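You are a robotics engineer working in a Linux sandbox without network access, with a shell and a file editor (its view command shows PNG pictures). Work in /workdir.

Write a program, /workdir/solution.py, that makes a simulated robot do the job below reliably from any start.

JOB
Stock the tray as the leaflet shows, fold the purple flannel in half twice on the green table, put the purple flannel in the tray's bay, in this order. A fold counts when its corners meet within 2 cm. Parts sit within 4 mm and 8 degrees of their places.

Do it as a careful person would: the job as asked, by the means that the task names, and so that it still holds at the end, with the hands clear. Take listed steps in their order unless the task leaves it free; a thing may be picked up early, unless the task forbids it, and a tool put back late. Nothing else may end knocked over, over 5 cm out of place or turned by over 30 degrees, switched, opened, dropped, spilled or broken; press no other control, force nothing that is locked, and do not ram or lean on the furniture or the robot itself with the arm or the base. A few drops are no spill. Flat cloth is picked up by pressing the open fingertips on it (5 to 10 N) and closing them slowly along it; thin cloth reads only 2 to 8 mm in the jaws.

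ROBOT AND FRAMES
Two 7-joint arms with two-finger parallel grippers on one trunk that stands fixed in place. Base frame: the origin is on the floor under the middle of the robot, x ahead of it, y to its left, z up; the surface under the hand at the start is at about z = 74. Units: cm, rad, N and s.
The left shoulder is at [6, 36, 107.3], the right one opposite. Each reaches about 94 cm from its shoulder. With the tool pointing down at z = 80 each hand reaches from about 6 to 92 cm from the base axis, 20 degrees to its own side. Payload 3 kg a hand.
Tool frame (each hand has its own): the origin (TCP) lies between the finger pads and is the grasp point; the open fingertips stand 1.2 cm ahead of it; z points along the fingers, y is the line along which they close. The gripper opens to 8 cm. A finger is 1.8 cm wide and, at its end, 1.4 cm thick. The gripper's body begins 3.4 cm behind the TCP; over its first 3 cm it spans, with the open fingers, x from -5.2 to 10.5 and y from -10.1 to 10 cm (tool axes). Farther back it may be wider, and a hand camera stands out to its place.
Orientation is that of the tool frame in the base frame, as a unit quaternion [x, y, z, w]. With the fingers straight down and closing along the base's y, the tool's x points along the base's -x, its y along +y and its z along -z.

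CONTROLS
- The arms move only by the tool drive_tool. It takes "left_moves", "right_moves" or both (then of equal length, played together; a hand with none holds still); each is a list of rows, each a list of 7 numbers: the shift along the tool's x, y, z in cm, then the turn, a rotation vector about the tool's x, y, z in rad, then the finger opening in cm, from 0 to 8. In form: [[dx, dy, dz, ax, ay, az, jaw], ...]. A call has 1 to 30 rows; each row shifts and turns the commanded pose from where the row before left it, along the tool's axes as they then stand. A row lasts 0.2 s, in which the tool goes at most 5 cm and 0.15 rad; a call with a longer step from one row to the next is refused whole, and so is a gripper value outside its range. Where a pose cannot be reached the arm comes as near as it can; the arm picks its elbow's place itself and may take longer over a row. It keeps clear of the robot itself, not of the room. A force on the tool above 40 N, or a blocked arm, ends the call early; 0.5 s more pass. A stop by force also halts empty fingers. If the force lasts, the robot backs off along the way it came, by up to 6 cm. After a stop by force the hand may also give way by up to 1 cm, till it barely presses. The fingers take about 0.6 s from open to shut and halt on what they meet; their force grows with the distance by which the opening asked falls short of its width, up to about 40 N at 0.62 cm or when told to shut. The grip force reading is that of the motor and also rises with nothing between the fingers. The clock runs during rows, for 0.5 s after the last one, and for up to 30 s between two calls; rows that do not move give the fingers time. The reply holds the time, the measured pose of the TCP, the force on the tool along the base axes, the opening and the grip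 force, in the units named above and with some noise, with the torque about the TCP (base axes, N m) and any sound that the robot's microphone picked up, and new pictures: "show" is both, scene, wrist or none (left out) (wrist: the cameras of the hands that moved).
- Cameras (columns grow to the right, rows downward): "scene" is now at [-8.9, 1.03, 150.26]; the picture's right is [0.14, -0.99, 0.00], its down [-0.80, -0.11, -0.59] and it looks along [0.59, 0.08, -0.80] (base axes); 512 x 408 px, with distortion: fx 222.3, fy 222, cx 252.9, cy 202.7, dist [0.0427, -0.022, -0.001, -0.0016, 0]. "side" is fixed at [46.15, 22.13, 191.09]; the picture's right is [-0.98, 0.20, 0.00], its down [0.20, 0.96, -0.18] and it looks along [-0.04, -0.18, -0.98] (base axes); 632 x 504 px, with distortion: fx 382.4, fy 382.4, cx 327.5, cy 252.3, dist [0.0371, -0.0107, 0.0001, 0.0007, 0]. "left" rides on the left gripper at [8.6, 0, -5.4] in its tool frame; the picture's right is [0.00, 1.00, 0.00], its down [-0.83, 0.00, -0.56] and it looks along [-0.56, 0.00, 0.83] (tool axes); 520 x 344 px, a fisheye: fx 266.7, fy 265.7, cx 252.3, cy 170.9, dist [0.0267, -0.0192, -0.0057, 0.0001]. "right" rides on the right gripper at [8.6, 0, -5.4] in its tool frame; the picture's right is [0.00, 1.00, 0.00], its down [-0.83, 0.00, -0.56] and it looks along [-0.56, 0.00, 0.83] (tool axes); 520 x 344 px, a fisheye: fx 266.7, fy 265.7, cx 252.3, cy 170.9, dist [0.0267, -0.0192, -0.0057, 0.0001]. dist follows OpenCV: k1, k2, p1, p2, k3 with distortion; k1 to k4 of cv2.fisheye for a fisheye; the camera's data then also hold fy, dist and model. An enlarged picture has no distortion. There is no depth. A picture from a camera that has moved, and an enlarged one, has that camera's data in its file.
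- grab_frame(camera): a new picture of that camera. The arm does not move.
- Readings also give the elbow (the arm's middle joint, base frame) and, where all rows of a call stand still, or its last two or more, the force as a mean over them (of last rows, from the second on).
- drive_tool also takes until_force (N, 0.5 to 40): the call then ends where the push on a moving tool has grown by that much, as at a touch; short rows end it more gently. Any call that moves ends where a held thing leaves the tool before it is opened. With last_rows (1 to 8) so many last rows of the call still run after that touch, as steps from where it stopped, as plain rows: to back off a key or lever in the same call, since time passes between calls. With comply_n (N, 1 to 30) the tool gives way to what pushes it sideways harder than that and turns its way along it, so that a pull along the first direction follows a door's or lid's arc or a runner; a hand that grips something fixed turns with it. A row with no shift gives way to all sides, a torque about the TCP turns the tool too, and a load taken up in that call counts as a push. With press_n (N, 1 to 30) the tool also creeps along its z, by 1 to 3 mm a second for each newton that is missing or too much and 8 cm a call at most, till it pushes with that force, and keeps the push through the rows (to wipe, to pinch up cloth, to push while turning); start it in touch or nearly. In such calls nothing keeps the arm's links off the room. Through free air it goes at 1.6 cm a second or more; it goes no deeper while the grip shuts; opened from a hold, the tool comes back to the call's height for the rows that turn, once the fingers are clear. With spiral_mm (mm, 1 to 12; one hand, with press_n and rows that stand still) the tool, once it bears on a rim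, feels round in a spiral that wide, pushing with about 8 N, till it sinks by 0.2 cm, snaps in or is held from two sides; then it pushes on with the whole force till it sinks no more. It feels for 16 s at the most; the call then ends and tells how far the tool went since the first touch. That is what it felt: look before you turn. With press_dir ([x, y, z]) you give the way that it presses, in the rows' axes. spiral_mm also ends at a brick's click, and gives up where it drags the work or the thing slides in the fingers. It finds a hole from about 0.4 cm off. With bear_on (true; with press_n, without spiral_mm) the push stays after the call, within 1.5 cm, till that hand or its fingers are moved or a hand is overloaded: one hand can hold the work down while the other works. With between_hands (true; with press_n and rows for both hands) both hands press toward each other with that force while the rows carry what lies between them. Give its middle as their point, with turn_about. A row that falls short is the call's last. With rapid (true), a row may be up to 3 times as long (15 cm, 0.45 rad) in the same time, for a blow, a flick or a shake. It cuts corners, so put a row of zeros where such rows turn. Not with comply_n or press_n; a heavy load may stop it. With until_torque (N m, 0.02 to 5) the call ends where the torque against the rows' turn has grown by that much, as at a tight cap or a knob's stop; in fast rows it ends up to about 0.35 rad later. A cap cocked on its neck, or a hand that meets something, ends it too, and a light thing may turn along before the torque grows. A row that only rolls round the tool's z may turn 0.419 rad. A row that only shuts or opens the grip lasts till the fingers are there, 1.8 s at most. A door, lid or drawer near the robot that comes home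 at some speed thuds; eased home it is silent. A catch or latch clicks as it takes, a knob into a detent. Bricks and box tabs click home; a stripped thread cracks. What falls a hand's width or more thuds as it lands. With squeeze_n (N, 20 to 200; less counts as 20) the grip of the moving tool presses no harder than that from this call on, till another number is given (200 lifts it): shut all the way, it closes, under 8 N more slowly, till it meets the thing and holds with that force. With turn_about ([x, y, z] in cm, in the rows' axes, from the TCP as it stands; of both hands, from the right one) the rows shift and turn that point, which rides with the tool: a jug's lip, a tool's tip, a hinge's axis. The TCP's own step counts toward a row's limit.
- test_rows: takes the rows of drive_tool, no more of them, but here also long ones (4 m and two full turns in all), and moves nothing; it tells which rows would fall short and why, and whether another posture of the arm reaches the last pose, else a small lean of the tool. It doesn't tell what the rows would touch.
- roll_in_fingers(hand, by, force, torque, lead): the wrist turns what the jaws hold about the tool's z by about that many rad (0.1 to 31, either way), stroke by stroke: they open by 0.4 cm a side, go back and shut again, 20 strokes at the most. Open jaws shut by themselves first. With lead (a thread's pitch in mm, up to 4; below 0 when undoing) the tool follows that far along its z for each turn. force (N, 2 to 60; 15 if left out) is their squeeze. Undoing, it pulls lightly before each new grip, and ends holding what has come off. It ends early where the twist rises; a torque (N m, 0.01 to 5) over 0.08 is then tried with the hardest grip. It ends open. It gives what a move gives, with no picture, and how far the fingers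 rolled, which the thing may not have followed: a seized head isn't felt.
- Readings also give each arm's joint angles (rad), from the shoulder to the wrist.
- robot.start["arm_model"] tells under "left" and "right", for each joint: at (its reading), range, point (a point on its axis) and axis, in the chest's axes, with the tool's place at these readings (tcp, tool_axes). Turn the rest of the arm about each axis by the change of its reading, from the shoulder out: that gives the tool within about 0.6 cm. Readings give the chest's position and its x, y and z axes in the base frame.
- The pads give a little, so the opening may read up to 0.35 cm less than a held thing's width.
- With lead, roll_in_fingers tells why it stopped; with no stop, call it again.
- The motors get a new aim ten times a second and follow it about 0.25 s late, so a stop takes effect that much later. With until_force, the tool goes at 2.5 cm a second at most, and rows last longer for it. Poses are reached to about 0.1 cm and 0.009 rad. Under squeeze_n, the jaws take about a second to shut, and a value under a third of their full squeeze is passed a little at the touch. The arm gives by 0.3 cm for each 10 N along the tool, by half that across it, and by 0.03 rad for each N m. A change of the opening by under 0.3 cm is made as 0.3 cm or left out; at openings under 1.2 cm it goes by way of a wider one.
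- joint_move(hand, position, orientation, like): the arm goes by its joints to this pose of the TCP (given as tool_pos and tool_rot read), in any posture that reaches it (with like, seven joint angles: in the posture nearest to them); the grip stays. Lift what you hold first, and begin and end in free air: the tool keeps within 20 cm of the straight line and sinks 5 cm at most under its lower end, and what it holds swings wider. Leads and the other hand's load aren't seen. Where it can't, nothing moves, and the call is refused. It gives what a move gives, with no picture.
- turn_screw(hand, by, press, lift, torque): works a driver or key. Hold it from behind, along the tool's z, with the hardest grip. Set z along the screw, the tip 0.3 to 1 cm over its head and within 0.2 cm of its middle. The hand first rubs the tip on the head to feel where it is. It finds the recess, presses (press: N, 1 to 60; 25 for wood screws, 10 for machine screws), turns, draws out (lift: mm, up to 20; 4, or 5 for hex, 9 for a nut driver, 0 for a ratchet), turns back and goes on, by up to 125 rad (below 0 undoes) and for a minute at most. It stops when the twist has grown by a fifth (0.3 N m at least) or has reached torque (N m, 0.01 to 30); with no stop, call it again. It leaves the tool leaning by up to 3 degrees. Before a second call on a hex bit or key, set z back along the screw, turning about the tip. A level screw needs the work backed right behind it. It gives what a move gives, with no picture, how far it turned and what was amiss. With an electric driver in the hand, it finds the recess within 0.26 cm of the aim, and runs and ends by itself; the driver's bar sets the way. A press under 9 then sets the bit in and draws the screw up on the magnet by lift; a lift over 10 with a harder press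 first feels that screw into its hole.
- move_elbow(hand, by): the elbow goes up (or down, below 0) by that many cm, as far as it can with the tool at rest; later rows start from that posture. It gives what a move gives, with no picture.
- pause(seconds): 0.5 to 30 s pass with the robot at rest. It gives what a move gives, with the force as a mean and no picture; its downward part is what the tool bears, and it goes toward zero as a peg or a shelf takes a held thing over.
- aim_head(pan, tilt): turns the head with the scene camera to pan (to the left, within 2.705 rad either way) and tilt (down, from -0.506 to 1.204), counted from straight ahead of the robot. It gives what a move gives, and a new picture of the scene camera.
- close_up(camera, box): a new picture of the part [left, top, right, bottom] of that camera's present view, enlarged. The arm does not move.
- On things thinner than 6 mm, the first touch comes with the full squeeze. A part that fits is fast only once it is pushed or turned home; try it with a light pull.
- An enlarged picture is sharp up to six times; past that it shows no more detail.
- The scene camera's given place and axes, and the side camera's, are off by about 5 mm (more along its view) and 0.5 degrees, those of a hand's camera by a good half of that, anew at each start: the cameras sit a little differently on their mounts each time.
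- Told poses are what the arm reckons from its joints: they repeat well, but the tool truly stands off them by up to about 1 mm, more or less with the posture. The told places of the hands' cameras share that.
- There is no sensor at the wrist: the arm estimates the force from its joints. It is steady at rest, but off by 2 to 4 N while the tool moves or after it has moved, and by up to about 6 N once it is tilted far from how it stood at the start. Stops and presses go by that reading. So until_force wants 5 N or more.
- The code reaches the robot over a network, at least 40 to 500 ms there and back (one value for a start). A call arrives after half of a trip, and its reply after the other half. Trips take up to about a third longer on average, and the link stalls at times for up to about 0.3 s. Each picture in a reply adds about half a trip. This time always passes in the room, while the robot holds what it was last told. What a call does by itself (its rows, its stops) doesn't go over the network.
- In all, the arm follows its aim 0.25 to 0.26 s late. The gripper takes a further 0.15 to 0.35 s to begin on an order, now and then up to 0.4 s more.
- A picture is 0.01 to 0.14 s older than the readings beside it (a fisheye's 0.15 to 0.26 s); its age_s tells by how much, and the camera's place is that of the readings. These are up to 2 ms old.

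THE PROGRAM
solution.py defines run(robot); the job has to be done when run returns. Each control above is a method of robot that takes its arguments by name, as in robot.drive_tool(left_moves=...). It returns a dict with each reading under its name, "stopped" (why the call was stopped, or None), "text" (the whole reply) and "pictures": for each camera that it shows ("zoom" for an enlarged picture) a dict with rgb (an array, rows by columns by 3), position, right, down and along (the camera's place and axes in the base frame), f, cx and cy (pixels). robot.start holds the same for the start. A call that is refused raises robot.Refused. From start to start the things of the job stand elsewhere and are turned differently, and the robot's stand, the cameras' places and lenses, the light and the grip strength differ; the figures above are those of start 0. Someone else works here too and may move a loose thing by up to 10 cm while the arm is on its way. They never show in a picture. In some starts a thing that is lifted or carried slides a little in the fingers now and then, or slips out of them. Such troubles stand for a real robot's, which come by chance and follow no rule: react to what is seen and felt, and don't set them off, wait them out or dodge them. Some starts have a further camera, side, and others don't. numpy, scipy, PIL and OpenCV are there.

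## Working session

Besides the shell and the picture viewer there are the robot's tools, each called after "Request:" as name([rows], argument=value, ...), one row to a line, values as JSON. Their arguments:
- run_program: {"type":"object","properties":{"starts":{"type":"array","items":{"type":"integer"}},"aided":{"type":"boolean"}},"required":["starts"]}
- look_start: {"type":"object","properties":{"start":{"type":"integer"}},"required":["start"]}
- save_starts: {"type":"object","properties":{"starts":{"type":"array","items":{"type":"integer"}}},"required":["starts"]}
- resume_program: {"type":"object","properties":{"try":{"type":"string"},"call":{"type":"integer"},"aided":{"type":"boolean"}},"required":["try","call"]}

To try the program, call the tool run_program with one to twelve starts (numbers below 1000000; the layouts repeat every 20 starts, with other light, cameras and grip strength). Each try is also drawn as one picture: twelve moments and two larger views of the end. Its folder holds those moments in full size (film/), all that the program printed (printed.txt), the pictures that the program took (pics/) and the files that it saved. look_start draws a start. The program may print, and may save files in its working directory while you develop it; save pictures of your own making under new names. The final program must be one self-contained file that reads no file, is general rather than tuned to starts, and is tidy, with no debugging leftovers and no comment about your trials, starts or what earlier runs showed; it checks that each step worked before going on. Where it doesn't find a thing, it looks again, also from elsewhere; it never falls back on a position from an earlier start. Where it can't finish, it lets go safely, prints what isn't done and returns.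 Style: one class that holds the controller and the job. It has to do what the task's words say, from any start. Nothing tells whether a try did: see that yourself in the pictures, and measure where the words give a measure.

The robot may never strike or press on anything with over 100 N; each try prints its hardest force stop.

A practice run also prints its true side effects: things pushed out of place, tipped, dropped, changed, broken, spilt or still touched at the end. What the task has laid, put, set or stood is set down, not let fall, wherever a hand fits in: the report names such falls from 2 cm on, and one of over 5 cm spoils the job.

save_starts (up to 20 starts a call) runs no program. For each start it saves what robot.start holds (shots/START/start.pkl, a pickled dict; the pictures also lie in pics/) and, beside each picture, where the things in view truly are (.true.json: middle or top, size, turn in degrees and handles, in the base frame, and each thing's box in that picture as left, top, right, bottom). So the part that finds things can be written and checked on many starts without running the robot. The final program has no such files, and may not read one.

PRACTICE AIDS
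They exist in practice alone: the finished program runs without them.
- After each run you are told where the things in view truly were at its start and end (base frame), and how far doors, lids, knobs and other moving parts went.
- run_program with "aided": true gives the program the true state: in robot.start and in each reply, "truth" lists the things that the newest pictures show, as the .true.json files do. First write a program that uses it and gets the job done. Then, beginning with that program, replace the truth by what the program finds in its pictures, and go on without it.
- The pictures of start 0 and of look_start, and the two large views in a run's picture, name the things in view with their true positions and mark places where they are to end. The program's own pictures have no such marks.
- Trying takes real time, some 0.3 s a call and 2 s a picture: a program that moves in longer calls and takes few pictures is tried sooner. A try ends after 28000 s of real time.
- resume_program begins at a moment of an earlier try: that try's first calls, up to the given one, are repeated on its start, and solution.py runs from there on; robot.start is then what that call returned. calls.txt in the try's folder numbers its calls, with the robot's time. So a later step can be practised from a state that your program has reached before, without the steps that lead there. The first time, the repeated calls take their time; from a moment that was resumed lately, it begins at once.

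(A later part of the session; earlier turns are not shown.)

```bash
cd /workdir && sed -n 1,360p src/c_job.py
```

```text
# ---------------------------------------------------------------- the controller and the job

class WelcomeTrayJob:
    """Moves both arms, keeps track of what the cameras have shown, and does the job step by step."""

    def __init__(self, robot):
        self.robot = robot
        self.reading = robot.start
        self.jaw = dict.fromkeys(SHOULDERS, 8.0)
        self.mounts = {camera: np.zeros(6) for camera in ('scene', 'left', 'right')}
        self.scene = self.tray = self.leaflet = self.order = None
        self.parts = {}
        self.votes = {}
        self.tries = dict.fromkeys(SHAPES, 0)
        self.stocked = set()
        self.spare_spots = []
        self.front = self.right = self.flannel = None
        self.dragged = SimpleNamespace(tip=np.zeros(2), inward=np.zeros(2))
        self.area = self.idle = 0
        self.laid = self.brought = self.thin_pinch = False
        self.random = np.random.default_rng(0)
        self.folds = 0
        self.fold_yaw = 0

    # ------------------------------------------------------------ moving

    def tool(self, hand):
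        X = pose(self.reading[hand + '_tool_pos'])
        X[:3, :3] = Rotation.from_quat(self.reading[hand + '_tool_rot']).as_matrix()
        return X

    def gap(self, hand):
        return self.reading[hand + '_finger_gap']

    def rows(self, paths, step, turn=8.2):
        """Rows for paths given as {hand: [(pose, opening), ...]}, all of one length and played together."""
        now = {hand: self.tool(hand) for hand in paths}
        rows = {hand: [] for hand in paths}
        for stage in zip(*paths.values()):
            ways = [apart(now[hand], X) for hand, (X, _) in zip(paths, stage)]
            count = int(max(max(far / step, angle / turn) for far, angle in ways)) + 1
            for hand, (X, opening) in zip(paths, stage):
                shift = now[hand][:3, :3].T @ (X[:3, 3] - now[hand][:3, 3]) / count
                spin = Rotation.from_matrix(now[hand][:3, :3].T @ X[:3, :3]).as_rotvec() / count
                rows[hand] += [[*Rotation.from_rotvec(-i * spin).apply(shift), *spin, opening] for i in range(count)]
                now[hand] = X
        return {hand: np.array(rows[hand]).tolist() for hand in rows}

    def drive(self, paths, step=4.5, rest=1, **options):
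        """Plays the paths; tells whether all hands got to their ends without a stop."""
        rows = self.rows(paths, step)
        way = max(apart(self.tool(hand), path[-1][0])[0] for hand, path in paths.items())
        for hand, path in paths.items():
            self.jaw[hand] = float(path[-1][1])
            rows[hand] += [[0.0] * 6 + [self.jaw[hand]]] * rest
        for first in range(0, len(rows[hand]), 30):
            self.reading = self.robot.drive_tool(
                **{hand + '_moves': rows[hand][first:first + 30] for hand in rows}, **options)
            if self.reading['stopped']:
                if 'as was asked' not in self.reading['stopped']: log('  STOP', self.reading['stopped'][:110])  #DBG
                return False
        misses = np.array([apart(self.tool(hand), path[-1][0]) for hand, path in paths.items()])
        if not (misses < (0.6 + 0.02 * way, 4)).all(): log('  SHORT', misses.ravel(), [p[-1][0][:3, 3] for p in paths.values()])  #DBG
        return bool((misses < (0.6 + 0.02 * way, 4)).all())

    def move(self, hand, poses, opening=None, **options):
        opening = self.jaw[hand] if opening is None else opening
        return self.drive({hand: [(X, opening) for X in poses]}, **options)

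    def grip(self, hand, opening):
        self.jaw[hand] = opening
        self.reading = self.robot.drive_tool(**{hand + '_moves': [[0.0] * 6 + [opening]] * 2})

    def way_to(self, hand, end):
        """A route on which the hand passes over all the things."""
        start = self.tool(hand)
        body = corners_of(hand_boxes(np.eye(4), 8))
        height = OVER_PARTS - min((body @ X[2, :3]).min() for X in route(hand, start, end, 0))
        for extra in (0, 5, 10, 15, 20):
            poses = route(hand, start, end, height + extra)
            if self.leaflet is None or min(box_distance(box, apply(self.leaflet, LEAFLET_SKIN)).min()
                                           for X in poses[:-1] for box in hand_boxes(X, 8)[-3:]) > 1:
                break
        return poses

    def travel(self, hand, end, opening=None):
        poses = self.way_to(hand, end)
        opening = self.jaw[hand] if opening is None else opening
        if self.drive({hand: [(poses[0], self.jaw[hand])] + [(X, opening) for X in poses[1:]]}, rest=2):
            return True
        if self.reading['stopped']:
            return False
        self.untangle(hand, poses[-2])
        return self.move(hand, [end], opening, rest=2)

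    def carry(self, shape, held, end):
        """Brings the part in the left hand to the end pose, a little above whatever lies under its way."""
        obstacles, poses = self.obstacles(), route('left', self.tool('left'), end @ inv(held), 0)
        floor = TABLE + 2 if len(self.parts) == len(SHAPES) - 1 else OVER_PARTS
        heights = []
        for X in poses[:-1]:
            boxes = hand_boxes(X, self.gap('left')) + [(X @ held, shape.low, shape.high)]
            near = np.vstack([obstacles[norm(obstacles[:, :2] - X[:2, 3], axis=1) < 26], (0, 0, 0)])
            lifts = floor - corners_of(boxes)[:, 2].min() + np.arange(14)
            heights.append(X[2, 3] + next((lift for lift in lifts if min(
                box_distance(box, near - lift * UP).min() for box in boxes) > 1.6), lifts[-1]))
        heights = np.maximum(maximum_filter1d(heights, 3), [self.tool('left')[2, 3]] + [0] * (len(heights) - 1))
        over = [raised(X, z - X[2, 3]) for X, z in zip(poses, heights)]
        if not self.move('left', over + poses[-1:], step=3.5, rest=2) and not self.reading['stopped']:
            self.move('left', [raised(self.tool('left'), 15)])
            self.untangle('left', raised(poses[-1], 15))
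            self.move('left', poses[-1:], rest=2)

    def untangle(self, hand, X):
        """Goes by the joints to a pose in free air that the rows didn't reach, with the elbow up."""
        side = np.sign(SHOULDERS[hand][1])
        azimuth, roll = np.radians([heading(X[:3, 3] - SHOULDERS[hand]), wrist_roll(hand, X)])
        like = [-side * azimuth, 0.3, 0, 2, 0, 1.2, side * roll]
        log('  untangle', hand, self.reading[hand + '_joint angles'], np.round(like, 2))  #DBG
        try:
            self.reading = self.robot.joint_move(hand=hand, position=X[:3, 3].tolist(), like=list(map(float, like)),
                                                 orientation=Rotation.from_matrix(X[:3, :3]).as_quat().tolist())
        except self.robot.Refused:
            pass

    def park(self, *hands):
        for hand in hands or SHOULDERS:
            if apart(self.tool(hand), PARKED[hand])[0] > 2:
                self.travel(hand, PARKED[hand], 8)

    # ------------------------------------------------------------ looking

    def view_of(self, camera, picture):
        boxes = [box for hand in SHOULDERS
                 for box in hand_boxes(self.tool(hand), self.gap(hand))[:7 if hand == camera else None]]
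        if self.leaflet is not None:
            boxes.append((self.leaflet @ FACE, (-1.5, -FACE_HALF - 2, -2), (6, FACE_HALF + 2, FACE_HEIGHT + 1.5)))
        return make_view(picture, self.mounts[camera], boxes)

    def look(self, camera):
        reply = self.robot.grab_frame(camera=camera)
        note(self, reply)  #DBG
        return self.view_of(camera, reply['pictures'][camera])

    def look_closer(self, camera, view, points):
        """An enlarged picture of the part of the camera's present view that holds the points."""
        pixels = project(view, points)
        size = np.array(view.rgb.shape[1::-1])
        half = np.clip((np.ptp(pixels, axis=0) / size).max() / 2, 0.09, 0.5) * size
        centre = np.clip((pixels.min(0) + pixels.max(0)) / 2, half, size - half)
        reply = self.robot.close_up(camera=camera, box=[int(edge) for edge in (*(centre - half), *(centre + half))])
        return self.view_of(camera, reply['pictures']['zoom'])

    def viewpoint(self, target, yaw, distance, pitch=0, above=0):
        """The pose from which a hand's camera has the target at that distance and angle above its axis."""
        X = hand_pose((0, 0, 0), yaw, pitch * bearing(yaw))
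        across, ahead = distance * bearing(124 - above)
        return pose(target - apply(X, (8.6 + across, 0, ahead - 5.4))) @ X

    def look_down(self, hand, target, distance, turn=0, above=0):
        """Views the target as steeply as the hand's reach allows."""
        yaw = heading(target - SHOULDERS[hand]) + turn
        poses = [self.viewpoint(target, yaw, distance, pitch, above) for pitch in (-22, -12, 0, 12)]
        self.travel(hand, max(poses, key=lambda X: min(reach_margin(hand, X), 1.5)), 8)
        return self.look(hand)

    def obstacles(self, *but):
        """Points all over the things on the table."""
        return np.vstack([apply(self.leaflet, LEAFLET_SKIN), apply(self.tray, TRAY_SKIN)]
                         + [apply(X, SHAPES[name].skin) for name, X in self.parts.items() if name not in but])

    def part_boxes(self, but=None):
        """What may hide the given part or, without one, the tray."""
        boxes = [(X, SHAPES[name].low, SHAPES[name].high) for name, X in self.parts.items() if name != but]
        return boxes + [(self.tray, *block) for block in TRAY_BLOCKS if but]

    def ground(self, name, xy):
        """The height of what a part with its middle over xy rests on."""
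        x, y, _ = apply(inv(self.tray), at(xy, 0))
        if abs(x) > 11 or abs(y) > 18:
            return TABLE
        if name == 'soap' and 'dish' in self.parts and norm(xy[:2] - self.parts['dish'][:2, 3]) < 1.5:
            return self.parts['dish'][2, 3] + 0.5
        sockets = HOLES if name in BOTTLES else [TUMBLER_HOLE] if name == 'tumbler' else [RECESS]
        if y < 3 or norm(np.array(sockets) - (x, y), axis=1).min() < 0.6:
            return TABLE + FLOOR
        return TABLE + (1.4 if x < 0 and y < 12.4 else DECK)

    def survey(self):
        """Finds the tray, the leaflet and the parts with the head's camera, turning it until they show."""
        self.park()
        for pan, tilt in ((0.1, 0.88), (0.35, 0.8), (-0.2, 0.8), (0.1, 0.65)):
            self.reading = self.robot.aim_head(pan=pan, tilt=tilt)
            self.scene = self.look('scene')
            tray = find_tray(self.scene)
            if self.order is None:
                self.leaflet = None
                self.scene = self.view_of('scene', self.scene.picture)
                leaflet = find_leaflet(self.scene)
                if leaflet is not None:
                    rim = apply(leaflet, FACE_CORNERS * (1, 1.1, 1.05))
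                    self.order = read_leaflet(self.look_closer('scene', self.scene, rim), leaflet)
                    self.leaflet = leaflet
                    self.scene = self.view_of('scene', self.scene.picture)
            if tray is not None and self.order is not None:
                if self.tray is None or apart(tray, self.tray)[0] > 1.5:
                    self.move_tray(tray)
                return
        raise LookupError('the tray or the leaflet was not found')

    def survey_parts(self):
        """Looks over the whole table in enlarged pictures for the parts that aren't in their places yet."""
        self.survey()
        centres = [self.tray[:3, 3] + (-8, y, 0) for y in (27, -5, -37)]
        views = [self.look_closer('scene', self.scene, centre + grid((-19, 16), (-19, 19), [0]).reshape(-1, 3))
                 for centre in centres]
        for name in set(SHAPES) - self.stocked:
            found = [self.match(view, name, xy) for view, centre in zip(views, centres)
                     for xy in colour_spots(view, name, centre, (34, 28)) if self.on_table(xy)]
            merit, X = max(found, key=lambda match: match[0] - 0.15 * (match[1][2, 3] > TABLE + 0.3), default=(0, None))
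            self.parts.pop(name, None)
            self.votes.pop(name, None)
            if merit > 0.5:
                self.parts[name] = X
                log('survey', name, '%.2f' % merit, err(name, X))  #DBG
        around = np.vstack([disc(radius, TABLE) for radius in (1.5, 4)])
        spots = apply(self.tray, at(grid((-19, -10, 0), np.arange(-37, 38, 9.0)).reshape(-1, 2), 0))
        self.spare_spots = [spot for spot in spots if share(self.scene, 'table', around + at(spot, 0)).mean() > 0.8]

    def on_table(self, xy):
        """Whether the table or the tray shows on nearly all sides of the place."""
        around = at(xy, 0) + np.stack([disc(radius, TABLE) for radius in (2.5, 4, 5.5, 7)])
        ground = sum(share(self.scene, colour, around) for colour in ('table', 'wood', 'flannel'))
        return (ground.max(0) > 0.5).mean() > 0.55

    def match(self, view, name, xy):
        """The merit and the pose of the part if it stands, lies or leans near xy."""
        close = view.picture.get('model') == 'fisheye'
        boxes, z = self.part_boxes(name) if close else (), self.ground(name, xy)
        merit, X = match_part(view, name, xy, z, False, boxes)
        if merit < 0.78 and name != 'dish':
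            fallen = match_part(view, name, xy, z, True, boxes)
            if fallen[0] > merit + (0.15 if name == 'soap' else 0.05):
                merit, X = fallen
        if close and 0.4 < merit < 0.85 and self.touches_tray(name, X):
            low = min(self.ground(name, xy + 2.5 * bearing(way)) for way in range(0, 360, 90))
            leaning = match_leaning(view, name, X, low, boxes)
            if leaning[0] > max(merit + 0.07, 0.75) and tilt_of(leaning[1]) > UPRIGHT + 2:
                return leaning
        return merit, X

    def touches_tray(self, name, X):
        """Whether the part is at a wall of the tray or on its deck."""
        return norm(apply(inv(self.tray) @ X, SHAPES[name].skin)[:, None, :2] - TRAY_SKIN[:, :2], axis=-1).min() < 1

    def sight(self, name, view):
        """Finds the part in a hand's view, where it was or else nearby, and notes its pose."""
        shape, before = SHAPES[name], self.parts.get(name)
        near = view.eye if before is None else apply(before, shape.middle)
        merit, X = (0, None) if before is None else fit_part(view, name, before, self.part_boxes(name))
        if before is not None and merit < 0.85:
            merit, X = max((merit, X), self.match(view, name, near[:2]), key=lambda match: match[0])
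        if merit < 0.72:
            for xy in colour_spots(view, name, near, (24, 24)):
                merit, X = max((merit, X), self.match(view, name, xy), key=lambda match: match[0])
        if merit < 0.55:
            log('  not seen', name, '%.2f' % merit); dump(self, view, name, X)  #DBG
            return False
        if before is None or norm(apply(X, shape.middle) - near) > 1:
            self.votes.pop(name, None)
        if tilt_of(X) < UPRIGHT and name in BOTTLES:
            X = self.turn_by_label(name, view, standing(X[:2, 3], 0, X[2, 3]))
        elif tilt_of(X) < UPRIGHT and before is not None:
            turn = heading(before[:, 0]) - heading(X[:, 0])
            X = X @ pose(turn=(0, 0, turn if shape.round else 180 * round(turn / 180)))
        self.parts[name] = X
        log('  sight', name, '%.2f' % merit, err(name, X)); dump(self, view, name, X)  #DBG
        return True

    def turn_by_label(self, name, view, X):
        boxes = self.part_boxes(name)
        self.votes[name] = self.votes.get(name, 0) + label_votes(view, X, boxes)
        turn, doubt = label_turn(self.votes[name])
        X = X @ pose(turn=(0, 0, turn))
        if doubt < 12:
            X = fit_flat([view], part_lines(BOTTLE, True), X, (4, 3, 2), (0.2, 0.2, 1.5), boxes)[0]
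        return X

    def sight_neighbours(self, name, view):
        """Sharpens the places of the parts that stand close to the given one."""
        for other, X in list(self.parts.items()):
            if (other != name and other not in self.stocked and tilt_of(X) < UPRIGHT
                    and apart(X, self.parts[name])[0] < 12
                    and in_sight(view, apply(X, SHAPES[other].skin), self.part_boxes(other)).mean() > 0.6):
                merit, found = self.match(view, other, X[:2, 3])
                if merit > 0.72 and tilt_of(found) < UPRIGHT:
                    self.parts[other] = found

    def sight_tray(self, view, boxes=()):
        """Fits the tray anew in a hand's view; the parts in it go along."""
        boxes = self.part_boxes() + list(boxes)
        X, support = fit_flat([view], tray_lines, self.tray, (7, 4, 3, 2), (0.3, 0.3, 1), boxes)
        for turns, shifts in ((span(4, 1), level_shifts(2, 0.15)), (span(20, 2), level_shifts(11, 0.4))):
            if support < 0.8:
                poses = [self.tray @ pose(turn=(0, 0, turn)) for turn in turns]
                start = search(view, tray_lines, poses, shifts, 'wood', (0, 0, DECK), boxes)[1]
                found = fit_flat([view], tray_lines, start, (7, 4, 3, 2), boxes=boxes)
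                X, support = found if found[1] > support + 0.1 else (X, support)
        log('  tray %.2f' % support, err('tray', X)); dump(self, view, 'tray', X)  #DBG
        if support > 0.63:
            self.move_tray(X)
        return support > 0.63

    def move_tray(self, X):
        for name in self.stocked & set(self.parts):
            self.parts[name] = X @ inv(self.tray) @ self.parts[name]
        self.tray = X

    def calibrate(self, camera, views, free_tray):
        """Fits how the camera truly sits on its mount, from views of the tray."""
        mount, tray = self.mounts[camera], self.tray
        before = mount.copy()

        def place(x):
            mount[:] = before + x[:6]
            return tray @ pose(at(x[6:], 0), (0, 0, x[8])) if free_tray else tray

        spread = ([0.5] * 6 if camera == 'scene' else [0.3] * 6) + [1, 1, 2] * free_tray
        x, support = fit_edges(views, tray_lines, place, spread, (9, 6, 4, 3, 2, 2), self.part_boxes())
        self.tray = place(x if support > 0.55 else 0 * x)
        for view in views:
            view.eye = camera_frame(view)[0]
        log('calibrate', camera, mount, '%.2f' % support, err('tray', self.tray))  #DBG
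        return support > 0.55

    def calibrate_hand(self, hand, target, stations):
        """Views the tray from the stations (yaw, distance, pitch) that the hand can get to."""
        views = []
        for station in stations:
            X = self.viewpoint(apply(self.tray, target), *station)
            if self.strain(hand, X, 8, self.obstacles(), 2) < np.inf and self.travel(hand, X, 8):
                views.append(self.look(hand))
                if hand == 'left' and len(views) == 1:
                    self.tray = search(views[0], tray_lines, [self.tray @ pose(turn=(0, 0, turn))
                                                              for turn in span(6, 1)], level_shifts(5, 0.25))[1]
        return len(views) > 1 and self.calibrate(hand, views, hand == 'left')

    def calibrate_head(self):
        """Brings the head's camera into line with where the left hand has seen the tray."""
        view = self.look_closer('scene', self.look('scene'), apply(self.tray, TRAY_SKIN * 1.3))
        seen = search(view, tray_lines, [self.tray], level_shifts(4, 0.15))[1]
        right, down = project(view, seen[:3, 3]) - project(view, self.tray[:3, 3])
        self.mounts['scene'][3:5] += np.degrees((-down, right)) / view.picture['f']
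        self.calibrate('scene', [view], False)

    # ------------------------------------------------------------ stocking the tray

    def strain(self, hand, X, opening, obstacles, least=0.2):
```

```bash
cd /workdir && sed -n 360,700p src/c_job.py
```

```text
    def strain(self, hand, X, opening, obstacles, least=0.2):
        """A cost for bringing the hand to X along its fingers: infinite if it doesn't fit or can't reach."""
        reach = min(reach_margin(hand, X), reach_margin(hand, X @ HOVER))
        boxes = hand_boxes(X, opening)
        if reach < 0 or corners_of(boxes)[:, 2].min() < TABLE + 0.1:
            return np.inf
        near = obstacles[norm(obstacles - X[:3, 3], axis=1) < 28]
        near = np.vstack([near + back * X[:3, 2] for back in (0, 2.5, 5, 7.5)] + [[(0, 0, 0)]])
        room = np.array([box_distance(box, near).min() for box in boxes])
        if room.min() < least:
            return np.inf
        return 1 / room[:6].min() + 0.3 / room[6:].min() + 1 / (reach + 1)

    def goal(self, name):
        """Where the leaflet wants the part; the bottles' labels face the tray's front."""
        if name in BOTTLES:
            return self.tray @ standing(HOLES[self.order.index(name)], 180, FLOOR)
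        if name == 'tumbler':
            return self.tray @ standing(TUMBLER_HOLE, 0, FLOOR)
        return self.tray @ standing(RECESS, 0, FLOOR + 0.5 * (name == 'soap'))

    def release_pose(self, name, turn):
        """The part's pose when the jaws open. The hand leans away from the bottles to get the soap low enough."""
        if name == 'soap':
            return self.goal(name) @ pose((0.12, 0.1, 0.42), (SOAP_LEAN, 0, 0)) @ pose(turn=(0, 0, turn))
        return self.goal(name) @ pose(turn=(0, 0, turn))

    def picks(self, name, *without):
        """The grasps that the left hand can make of the part as it rests now, as (cost, grasp), cheapest first."""
        X, obstacles, picks = self.parts[name], self.obstacles(name, *without), []
        for grasp in GRASPS[name]:
            if (tilt_of(X @ grasp.pose) > 140 and (grasp.width > 1 or tilt_of(X) < UPRIGHT)
                    and (abs((X @ grasp.pose)[2, 1]) < 0.09 or not SHAPES[name].round or tilt_of(X) < 45)):
                Y = hand_at(X, grasp)
                cost = self.strain('left', Y, grasp.opening, obstacles) + abs(grasp.pitch) / 60
                cost += 10 * abs((X @ grasp.pose)[2, 1]) + abs(wrist_roll('left', Y) + 20) / 400
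                cost += 2 * (grasp.opening < grasp.width + 1)
                picks.append((cost + min(apart(self.tool('left'), Y)[1], 30) / 150, grasp))
        return sorted((pick for pick in picks if pick[0] < np.inf), key=lambda pick: pick[0])

    def plan(self, name, aside):
        """A grasp that takes the part to its place or else to a spare spot, where it can be gripped anew.

        aside is None, or the place that the part only has to be taken away from.
        """
        picks, options = self.picks(name), []
        finals = [pick for pick in picks if pick[1].final and aside is None and tilt_of(self.parts[name]) < UPRIGHT]
        turns = range(0, 360, 30) if name == 'tumbler' else (0,) if name in BOTTLES else (0, 180)
        obstacles = self.obstacles(name)
        for (cost, grasp), turn in itertools.product(finals[:4 if name == 'tumbler' else None], turns):
            end = self.release_pose(name, turn) @ grasp.pose
            yaw = abs(yaw_and_lean(inv(self.tray) @ end)[0])
            # A label that is seen from a little to the side shows one of its edges sharply.
            off = abs(yaw - 35) + 50 * (yaw < 20) if name in BOTTLES else yaw if name == 'tumbler' else 0
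            if off < 90:
                cost += self.strain('left', end, grasp.width + 1, obstacles, 0.1) + off / 50
                options.append(SimpleNamespace(cost=cost, grasp=grasp, turn=turn, spot=None))
        if all(option.cost == np.inf for option in options):
            for cost, grasp in picks[:8]:
                cost_there, spot = self.spare_pose(name, grasp, aside)
                options.append(SimpleNamespace(cost=cost + cost_there, grasp=grasp, turn=None, spot=spot))
        return min((option for option in options if option.cost < np.inf), key=lambda option: option.cost, default=None)

    def spare_pose(self, name, grasp, aside=None):
        """The cost and the pose for standing the part on a free spot or, failing that, for laying it there."""
        shape, obstacles, options = SHAPES[name], self.obstacles(name), [(np.inf, None)]
        attitudes = [(0, np.eye(4))]
        if shape.round:
            attitudes.append((20, resting_poses(shape, (0, 0), 0, True)[0]))
        elif name == 'soap':
            attitudes += [(2, pose((0, 0, 0.9), (lean, 0, 0))) for lean in (-35, 35)]
        spots = [(0, apply(self.tray, at(BAY, FLOOR)))] + [(1, spot) for spot in self.spare_spots]
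        spots = [(off_bay, spot) for off_bay, spot in spots if norm(obstacles[:, :2] - spot[:2], axis=1).min() > 7
                 and (aside is None or norm(spot - aside) > 17)]
        for (off_bay, spot), (price, attitude), yaw in itertools.product(spots[:6], attitudes, range(0, 360, 30)):
            X, way = standing(spot, yaw, spot[2]) @ attitude, heading(spot - SHOULDERS['left'])
            if tilt_of(X) > 80:
                cost = 5 * (not off_bay) + abs(wrap(heading(-X[:2, 2]) - way)) / 45
            else:
                cost = off_bay + abs(wrap(yaw_and_lean(X @ grasp.pose)[0] - way)) / 90
            if price + cost < options[-1][0] and tilt_of(X @ grasp.pose) > 95:
                cost += price + self.strain('left', X @ grasp.pose, grasp.width + 1.5, obstacles, 0.5)
                options += [(cost, X)] * int(cost < options[-1][0])
        return options[-1]

    def search_for(self, name):
        """Looks for a missing part with the head, then with the left hand from above the table."""
        self.survey_parts()
        for x, y in itertools.product((-16, 4), (28, 6, -16, -38)):
            if name not in self.parts:
                self.sight(name, self.look_down('left', self.tray[:3, 3] + (x, y, 0), 34))
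        return name in self.parts

    def approach(self, name, aside):
        """Hovers over the part and looks until its pose holds still; returns the plan for it."""
        turns = [-50, 0]
        for attempt in range(8):
            if name not in self.parts and not self.search_for(name):
                return None
            if name in BOTTLES and name not in self.votes and tilt_of(self.parts[name]) < UPRIGHT:
                place = self.parts[name][:3, 3]
                self.parts[name] = standing(place, heading(SHOULDERS['left'] - place), place[2])
            before, plan = self.parts[name], self.plan(name, aside)
            if plan is not None:
                log('  plan', 'cost %.1f pitch %d' % (plan.cost, plan.grasp.pitch), 'yaw %.0f' % yaw_and_lean(before @ plan.grasp.pose)[0], 'spot %s tilt %.0f' % (plan.spot[:3, 3], tilt_of(plan.spot)) if plan.spot is not None else 'place yaw %.0f' % yaw_and_lean(self.release_pose(name, plan.turn) @ plan.grasp.pose)[0])  #DBG
                self.travel('left', hand_at(before, plan.grasp) @ HOVER, plan.grasp.opening)
                view = self.look('left')
            elif turns:
                log('  no plan')  #DBG
                view = self.look_down('left', apply(before, SHAPES[name].middle), 26, turns.pop())
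            else:
                return None
            if not self.sight(name, view):
                del self.parts[name]
                continue
            self.sight_neighbours(name, view)
            if (plan is not None and plan.spot is None and attempt in (1, 2) and name in self.votes
                    and 7 < label_turn(self.votes[name])[1] < 25):
                self.look_at_label(name, plan.grasp)
            elif plan is not None and (plan.spot is None or attempt > 0):
                X = hand_at(self.parts[name], plan.grasp)
                far, angle = apart(self.tool('left'), X @ HOVER)
                if (far < 1.5 and angle < 15 and (plan.spot is not None or tilt_of(self.parts[name]) < UPRIGHT)
                        and self.strain('left', X, plan.grasp.opening, self.obstacles(name)) < np.inf):
                    return plan
        return None

    def look_at_label(self, name, grasp):
        """Looks from further round the bottle, where an edge of the label shows."""
        poses = [self.parts[name] @ pose(turn=(0, 0, turn)) @ grasp.pose @ HOVER for turn in (-35, 35)]
        self.travel('left', max(poses, key=lambda X: reach_margin('left', X)))
        self.sight(name, self.look('left'))

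    def holds(self, grasp):
        return abs(self.gap('left') - grasp.width) < min(0.4, 0.65 * grasp.width)

    def pick(self, name, plan):
        """Lowers the open hand round the part, sees that it rests as planned, and shuts the jaws."""
        grasp, before = plan.grasp, self.parts[name]
        X = hand_at(before, grasp)
        self.move('left', [X @ pose((0, 0, -5.5))], rest=0)
        if self.move('left', [X], step=1, until_force=9):
            view = self.look('left')
            merit, found = self.in_hand(name, view, inv(X) @ before)
            turn = doubt = 0
            if merit > 0.45 and name in self.votes and plan.spot is None:
                self.votes[name] /= 2
                place = at((self.tool('left') @ found)[:2, 3], before[2, 3])
                self.parts[name] = self.turn_by_label(name, view, pose(place))
                turn, doubt = heading((inv(before) @ self.parts[name])[:2, 0]), label_turn(self.votes[name])[1]
                log('  label turn %.0f doubt %.0f' % (turn, doubt), err(name, self.parts[name]))  #DBG
            if merit > 0.45 and (abs(turn) < 18 and doubt < 12 or self.tries[name] > 2):
                self.grip('left', 0)
                log('  grip', self.gap('left'), self.reading['left_grip_force'])  #DBG
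                if self.holds(grasp):
                    plan.held = inv(grasp.pose) @ pose(turn=(0, 0, turn))
                    return True
                self.grip('left', grasp.opening)
        self.move('left', [X @ HOVER])
        return False

    def in_hand(self, name, view, held):
        """How the part sits between the fingers, as a pose in the tool's frame, and the merit of that find."""
        shape, tool = SHAPES[name], self.tool('left')
        lines = part_lines(shape, name in self.votes)
        poses = [tool @ pose(turn=(0, pitch, 0)) @ held for pitch in span(20, 4)]
        shifts = grid(span(0.75, 0.15), [0], np.arange(-0.6, 2, 0.15)).reshape(-1, 3) @ tool[:3, :3].T
        merit, X = search(view, lines, poses, shifts, name, shape.middle)
        fits = []
        for start in (held, inv(tool) @ X):
            def place(x):
                return tool @ pose(x[:3], x[3:]) @ start

            x, support = fit_edges([view], lines, place, (0.2, 0.1, 0.3, 0.3, 2, 4 if shape.round else 0.5), (6, 4, 3, 2))
            fits.append((support, inv(tool) @ place(x)))
        support, found = fits[1] if fits[1][0] > fits[0][0] + 0.08 else fits[0]
        log('  held %.2f %.2f %.2f' % (merit, fits[0][0], fits[1][0]), 'dev', dev(found, held), err(name, tool @ found)); dump(self, view, name, tool @ found)  #DBG
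        return (merit + support) / 2, found

    def seat(self, name, plan):
        """The pose at which the part is let go, and how deep that lies under the rim that it has to pass."""
        if plan.spot is not None:
            return plan.spot, 0
        return self.release_pose(name, plan.turn), {'soap': 0, 'dish': 0.8}.get(name, DECK - FLOOR)

    def line_up(self, name, plan):
        """Carries the part over its seat and looks at both; tells whether it is still held."""
        shape = SHAPES[name]
        for _ in range(3):
            seat, depth = self.seat(name, plan)
            end = raised(seat, depth + 3)
            if apart(self.tool('left') @ plan.held, end)[0] > 3:
                self.carry(shape, plan.held, end)
            else:
                self.move('left', [end @ inv(plan.held)], rest=2)
            if not self.holds(plan.grasp):
                log('  LOST', self.gap('left'))  #DBG
                return False
            view = self.look('left')
            merit, found = self.in_hand(name, view, plan.held)
            plan.held = found if merit > 0.5 else plan.held
            load = [(self.tool('left') @ plan.held, shape.low, shape.high)]
            if plan.spot is None and not self.sight_tray(view, load):
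                self.move('left', [raised(self.tool('left'), 12)], rest=2)
                self.sight_tray(self.look('left'))
            if apart(self.tool('left') @ plan.held, raised(self.seat(name, plan)[0], depth + 3))[0] < 2:
                break
        return True

    def set_down(self, name, plan):
        """Lowers the part until it bears, a little aside where it meets a rim; tells whether it got to its seat."""
        self.parts.pop(name, None)
        for nudge in NUDGES:
            if not (self.line_up(name, plan) if nudge == (0, 0) else self.holds(plan.grasp)):
                return False
            seat, depth = self.seat(name, plan)
            X = seat @ inv(plan.held)
            X = pose(X[:3, :3] @ at(nudge, 0) * (1, 1, 0)) @ X
            dished = name == 'soap' and plan.spot is None
            self.move('left', [raised(X, depth + 0.7)], step=2)
            self.move('left', [raised(X, 0 if dished else -0.35 if depth else -0.8)], step=0.25, until_force=6)
            above = self.tool('left')[2, 3] - X[2, 3]
            log('  down', nudge, 'above %.2f' % above, self.reading['left_ft_force'])  #DBG
            if above < 0.4 or depth == 0:
                self.parts[name] = self.goal(name) if dished else seat
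                return self.holds(plan.grasp)
            self.move('left', [raised(self.tool('left'), 0.8)], step=1, rest=2)
        return False

    def let_go(self, width):
        self.grip('left', min(width + 1.1, 8))
        self.move('left', [self.tool('left') @ HOVER], step=2.5, rest=2)

    def slide(self, X, shift):
        """Presses the left hand's shut fingertips on what lies just under X and slides it by the level shift."""
        if self.travel('left', X @ HOVER, 0) and self.move('left', [X], step=1.5, until_force=8):
            self.move('left', [self.tool('left')], rest=10, press_n=6)
            log('  slide', shift, 'down %.2f' % (X[2, 3] - self.tool('left')[2, 3]), self.reading['left_ft_force'])  #DBG
            self.move('left', [pose(at(shift, 0)) @ self.tool('left')], step=0.1 + norm(shift) / 10, rest=2, press_n=6)
        self.move('left', [self.tool('left') @ HOVER], step=2.5, rest=2)

    def centre_soap(self):
        """Slides the soap, which has some play in the dish, to the dish's middle."""
        for _ in range(3):
            shift = self.goal('soap')[:3, 3] - self.parts['soap'][:3, 3]
            if not 0.2 < norm(shift) < 1:
                return
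            self.slide(pose(-shift) @ self.goal('soap') @ pose((0, 0.9, 4.2), (SOAP_LEAN, 0, 0))
                       @ hand_pose((0, 0, 0), 0), shift[:2])
            view = self.look_down('left', self.parts['soap'][:3, 3], 22)
            self.sight_tray(view)
            self.sight('soap', view)

    def in_place(self, name, label=True):
        """Whether the part, as last seen, sits in its place. From above, a label's turn shows only roughly."""
        offset = inv(self.goal(name)) @ self.parts[name]
        turn, doubt = wrap(heading(offset[:, 0]), 0, 180) * (not SHAPES[name].round), 0
        if label and name in self.votes:
            turn, doubt = heading(offset[:, 0]), label_turn(self.votes[name])[1]
        log('  check', offset[:3, 3], 'turn %.1f doubt %.0f' % (turn, doubt))  #DBG
        return (norm(offset[:3, 3]) < (0.7 if name == 'soap' else 0.4) and abs(turn) < 8 + doubt
                and tilt_of(offset) < UPRIGHT)

    def stock_part(self, name, aside=None):
        """One try at bringing the part to its place, or at least nearer to it."""
        self.tries[name] += 1
        plan = self.approach(name, aside)
        if plan is None and aside is None and name in self.parts and self.tries[name] > 1 and self.make_room(name):
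            plan = self.approach(name, aside)
        if plan is None or not self.pick(name, plan):
            return False
        if not self.set_down(name, plan) and self.holds(plan.grasp):
            plan.spot = self.spare_pose(name, plan.grasp)[1]
            if plan.spot is not None:
                self.set_down(name, plan)
        self.let_go(plan.grasp.width)
        self.votes.pop(name, None)
        if name in self.parts and (name == 'soap' or abs(plan.grasp.pitch) > 60):
            view = self.look_down('left', self.parts[name][:3, 3], 22)
        else:
            view = self.look('left')
        if name in self.parts and plan.spot is None:
            self.sight_tray(view)
        if not self.sight(name, view):
            self.parts.pop(name, None)
            return False
        if name == 'soap':
            self.centre_soap()
        return self.in_place(name)

    def make_room(self, name):
        """Sets aside the fewest parts that keep the hand from this one; tells whether there were any."""
        place = self.parts[name][:3, 3]
        near = [other for other, X in self.parts.items() if other != name and norm(X[:3, 3] - place) < 19]
        near.sort(key=lambda other: other in self.stocked)
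        for blockers in (group for count in range(4) for group in itertools.combinations(near, count)):
            if self.picks(name, *blockers):
                for other in blockers:
                    log('  aside', other)  #DBG
                    self.stocked.discard(other)
                    self.stock_part(other, place)
                return bool(blockers)
        return False

    def set_up(self):
        """Finds the things and learns how the head's and the left hand's camera sit."""
        stations = ((-55, 22, 0), (0, 30, -15), (0, 18, 0), (55, 22, 0))
        for target in ((0, 11, DECK), (-3, 6, DECK)):
            self.survey()
            if self.calibrate_hand('left', target, stations):
                break
        self.park()
        self.calibrate_head()
        self.survey_parts()

    def stock_tray(self):
        """Takes the leaflet's steps in their order, with several tries for each part."""
        while True:
            steps = [[name for name in step if name not in self.stocked and self.tries[name] < TRIES]
                     for step in (self.order, ['tumbler'], ['dish'], ['soap'] * ('dish' in self.stocked))]
            if not any(steps):
                return
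            name = min(next(step for step in steps if step), key=self.tries.get)
            log(name, 't', self.reading['t'])  #DBG
            if self.stock_part(name):
                self.stocked.add(name)
                self.parts[name] = self.goal(name)

    def check_tray(self):
        """Looks at the stocked parts once more; one that two views show out of its place no longer counts."""
        doubted = set(self.stocked)
        for turn in (0, -45):
            if doubted:
                view = self.look_down('left', apply(self.tray, (0, 11, DECK)), 27, turn)
                self.sight_tray(view)
                doubted = {name for name in doubted if not (self.sight(name, view) and self.in_place(name, False))}
        self.votes = {}
        self.stocked -= doubted
        self.parts.update({name: self.goal(name) for name in self.stocked})
```

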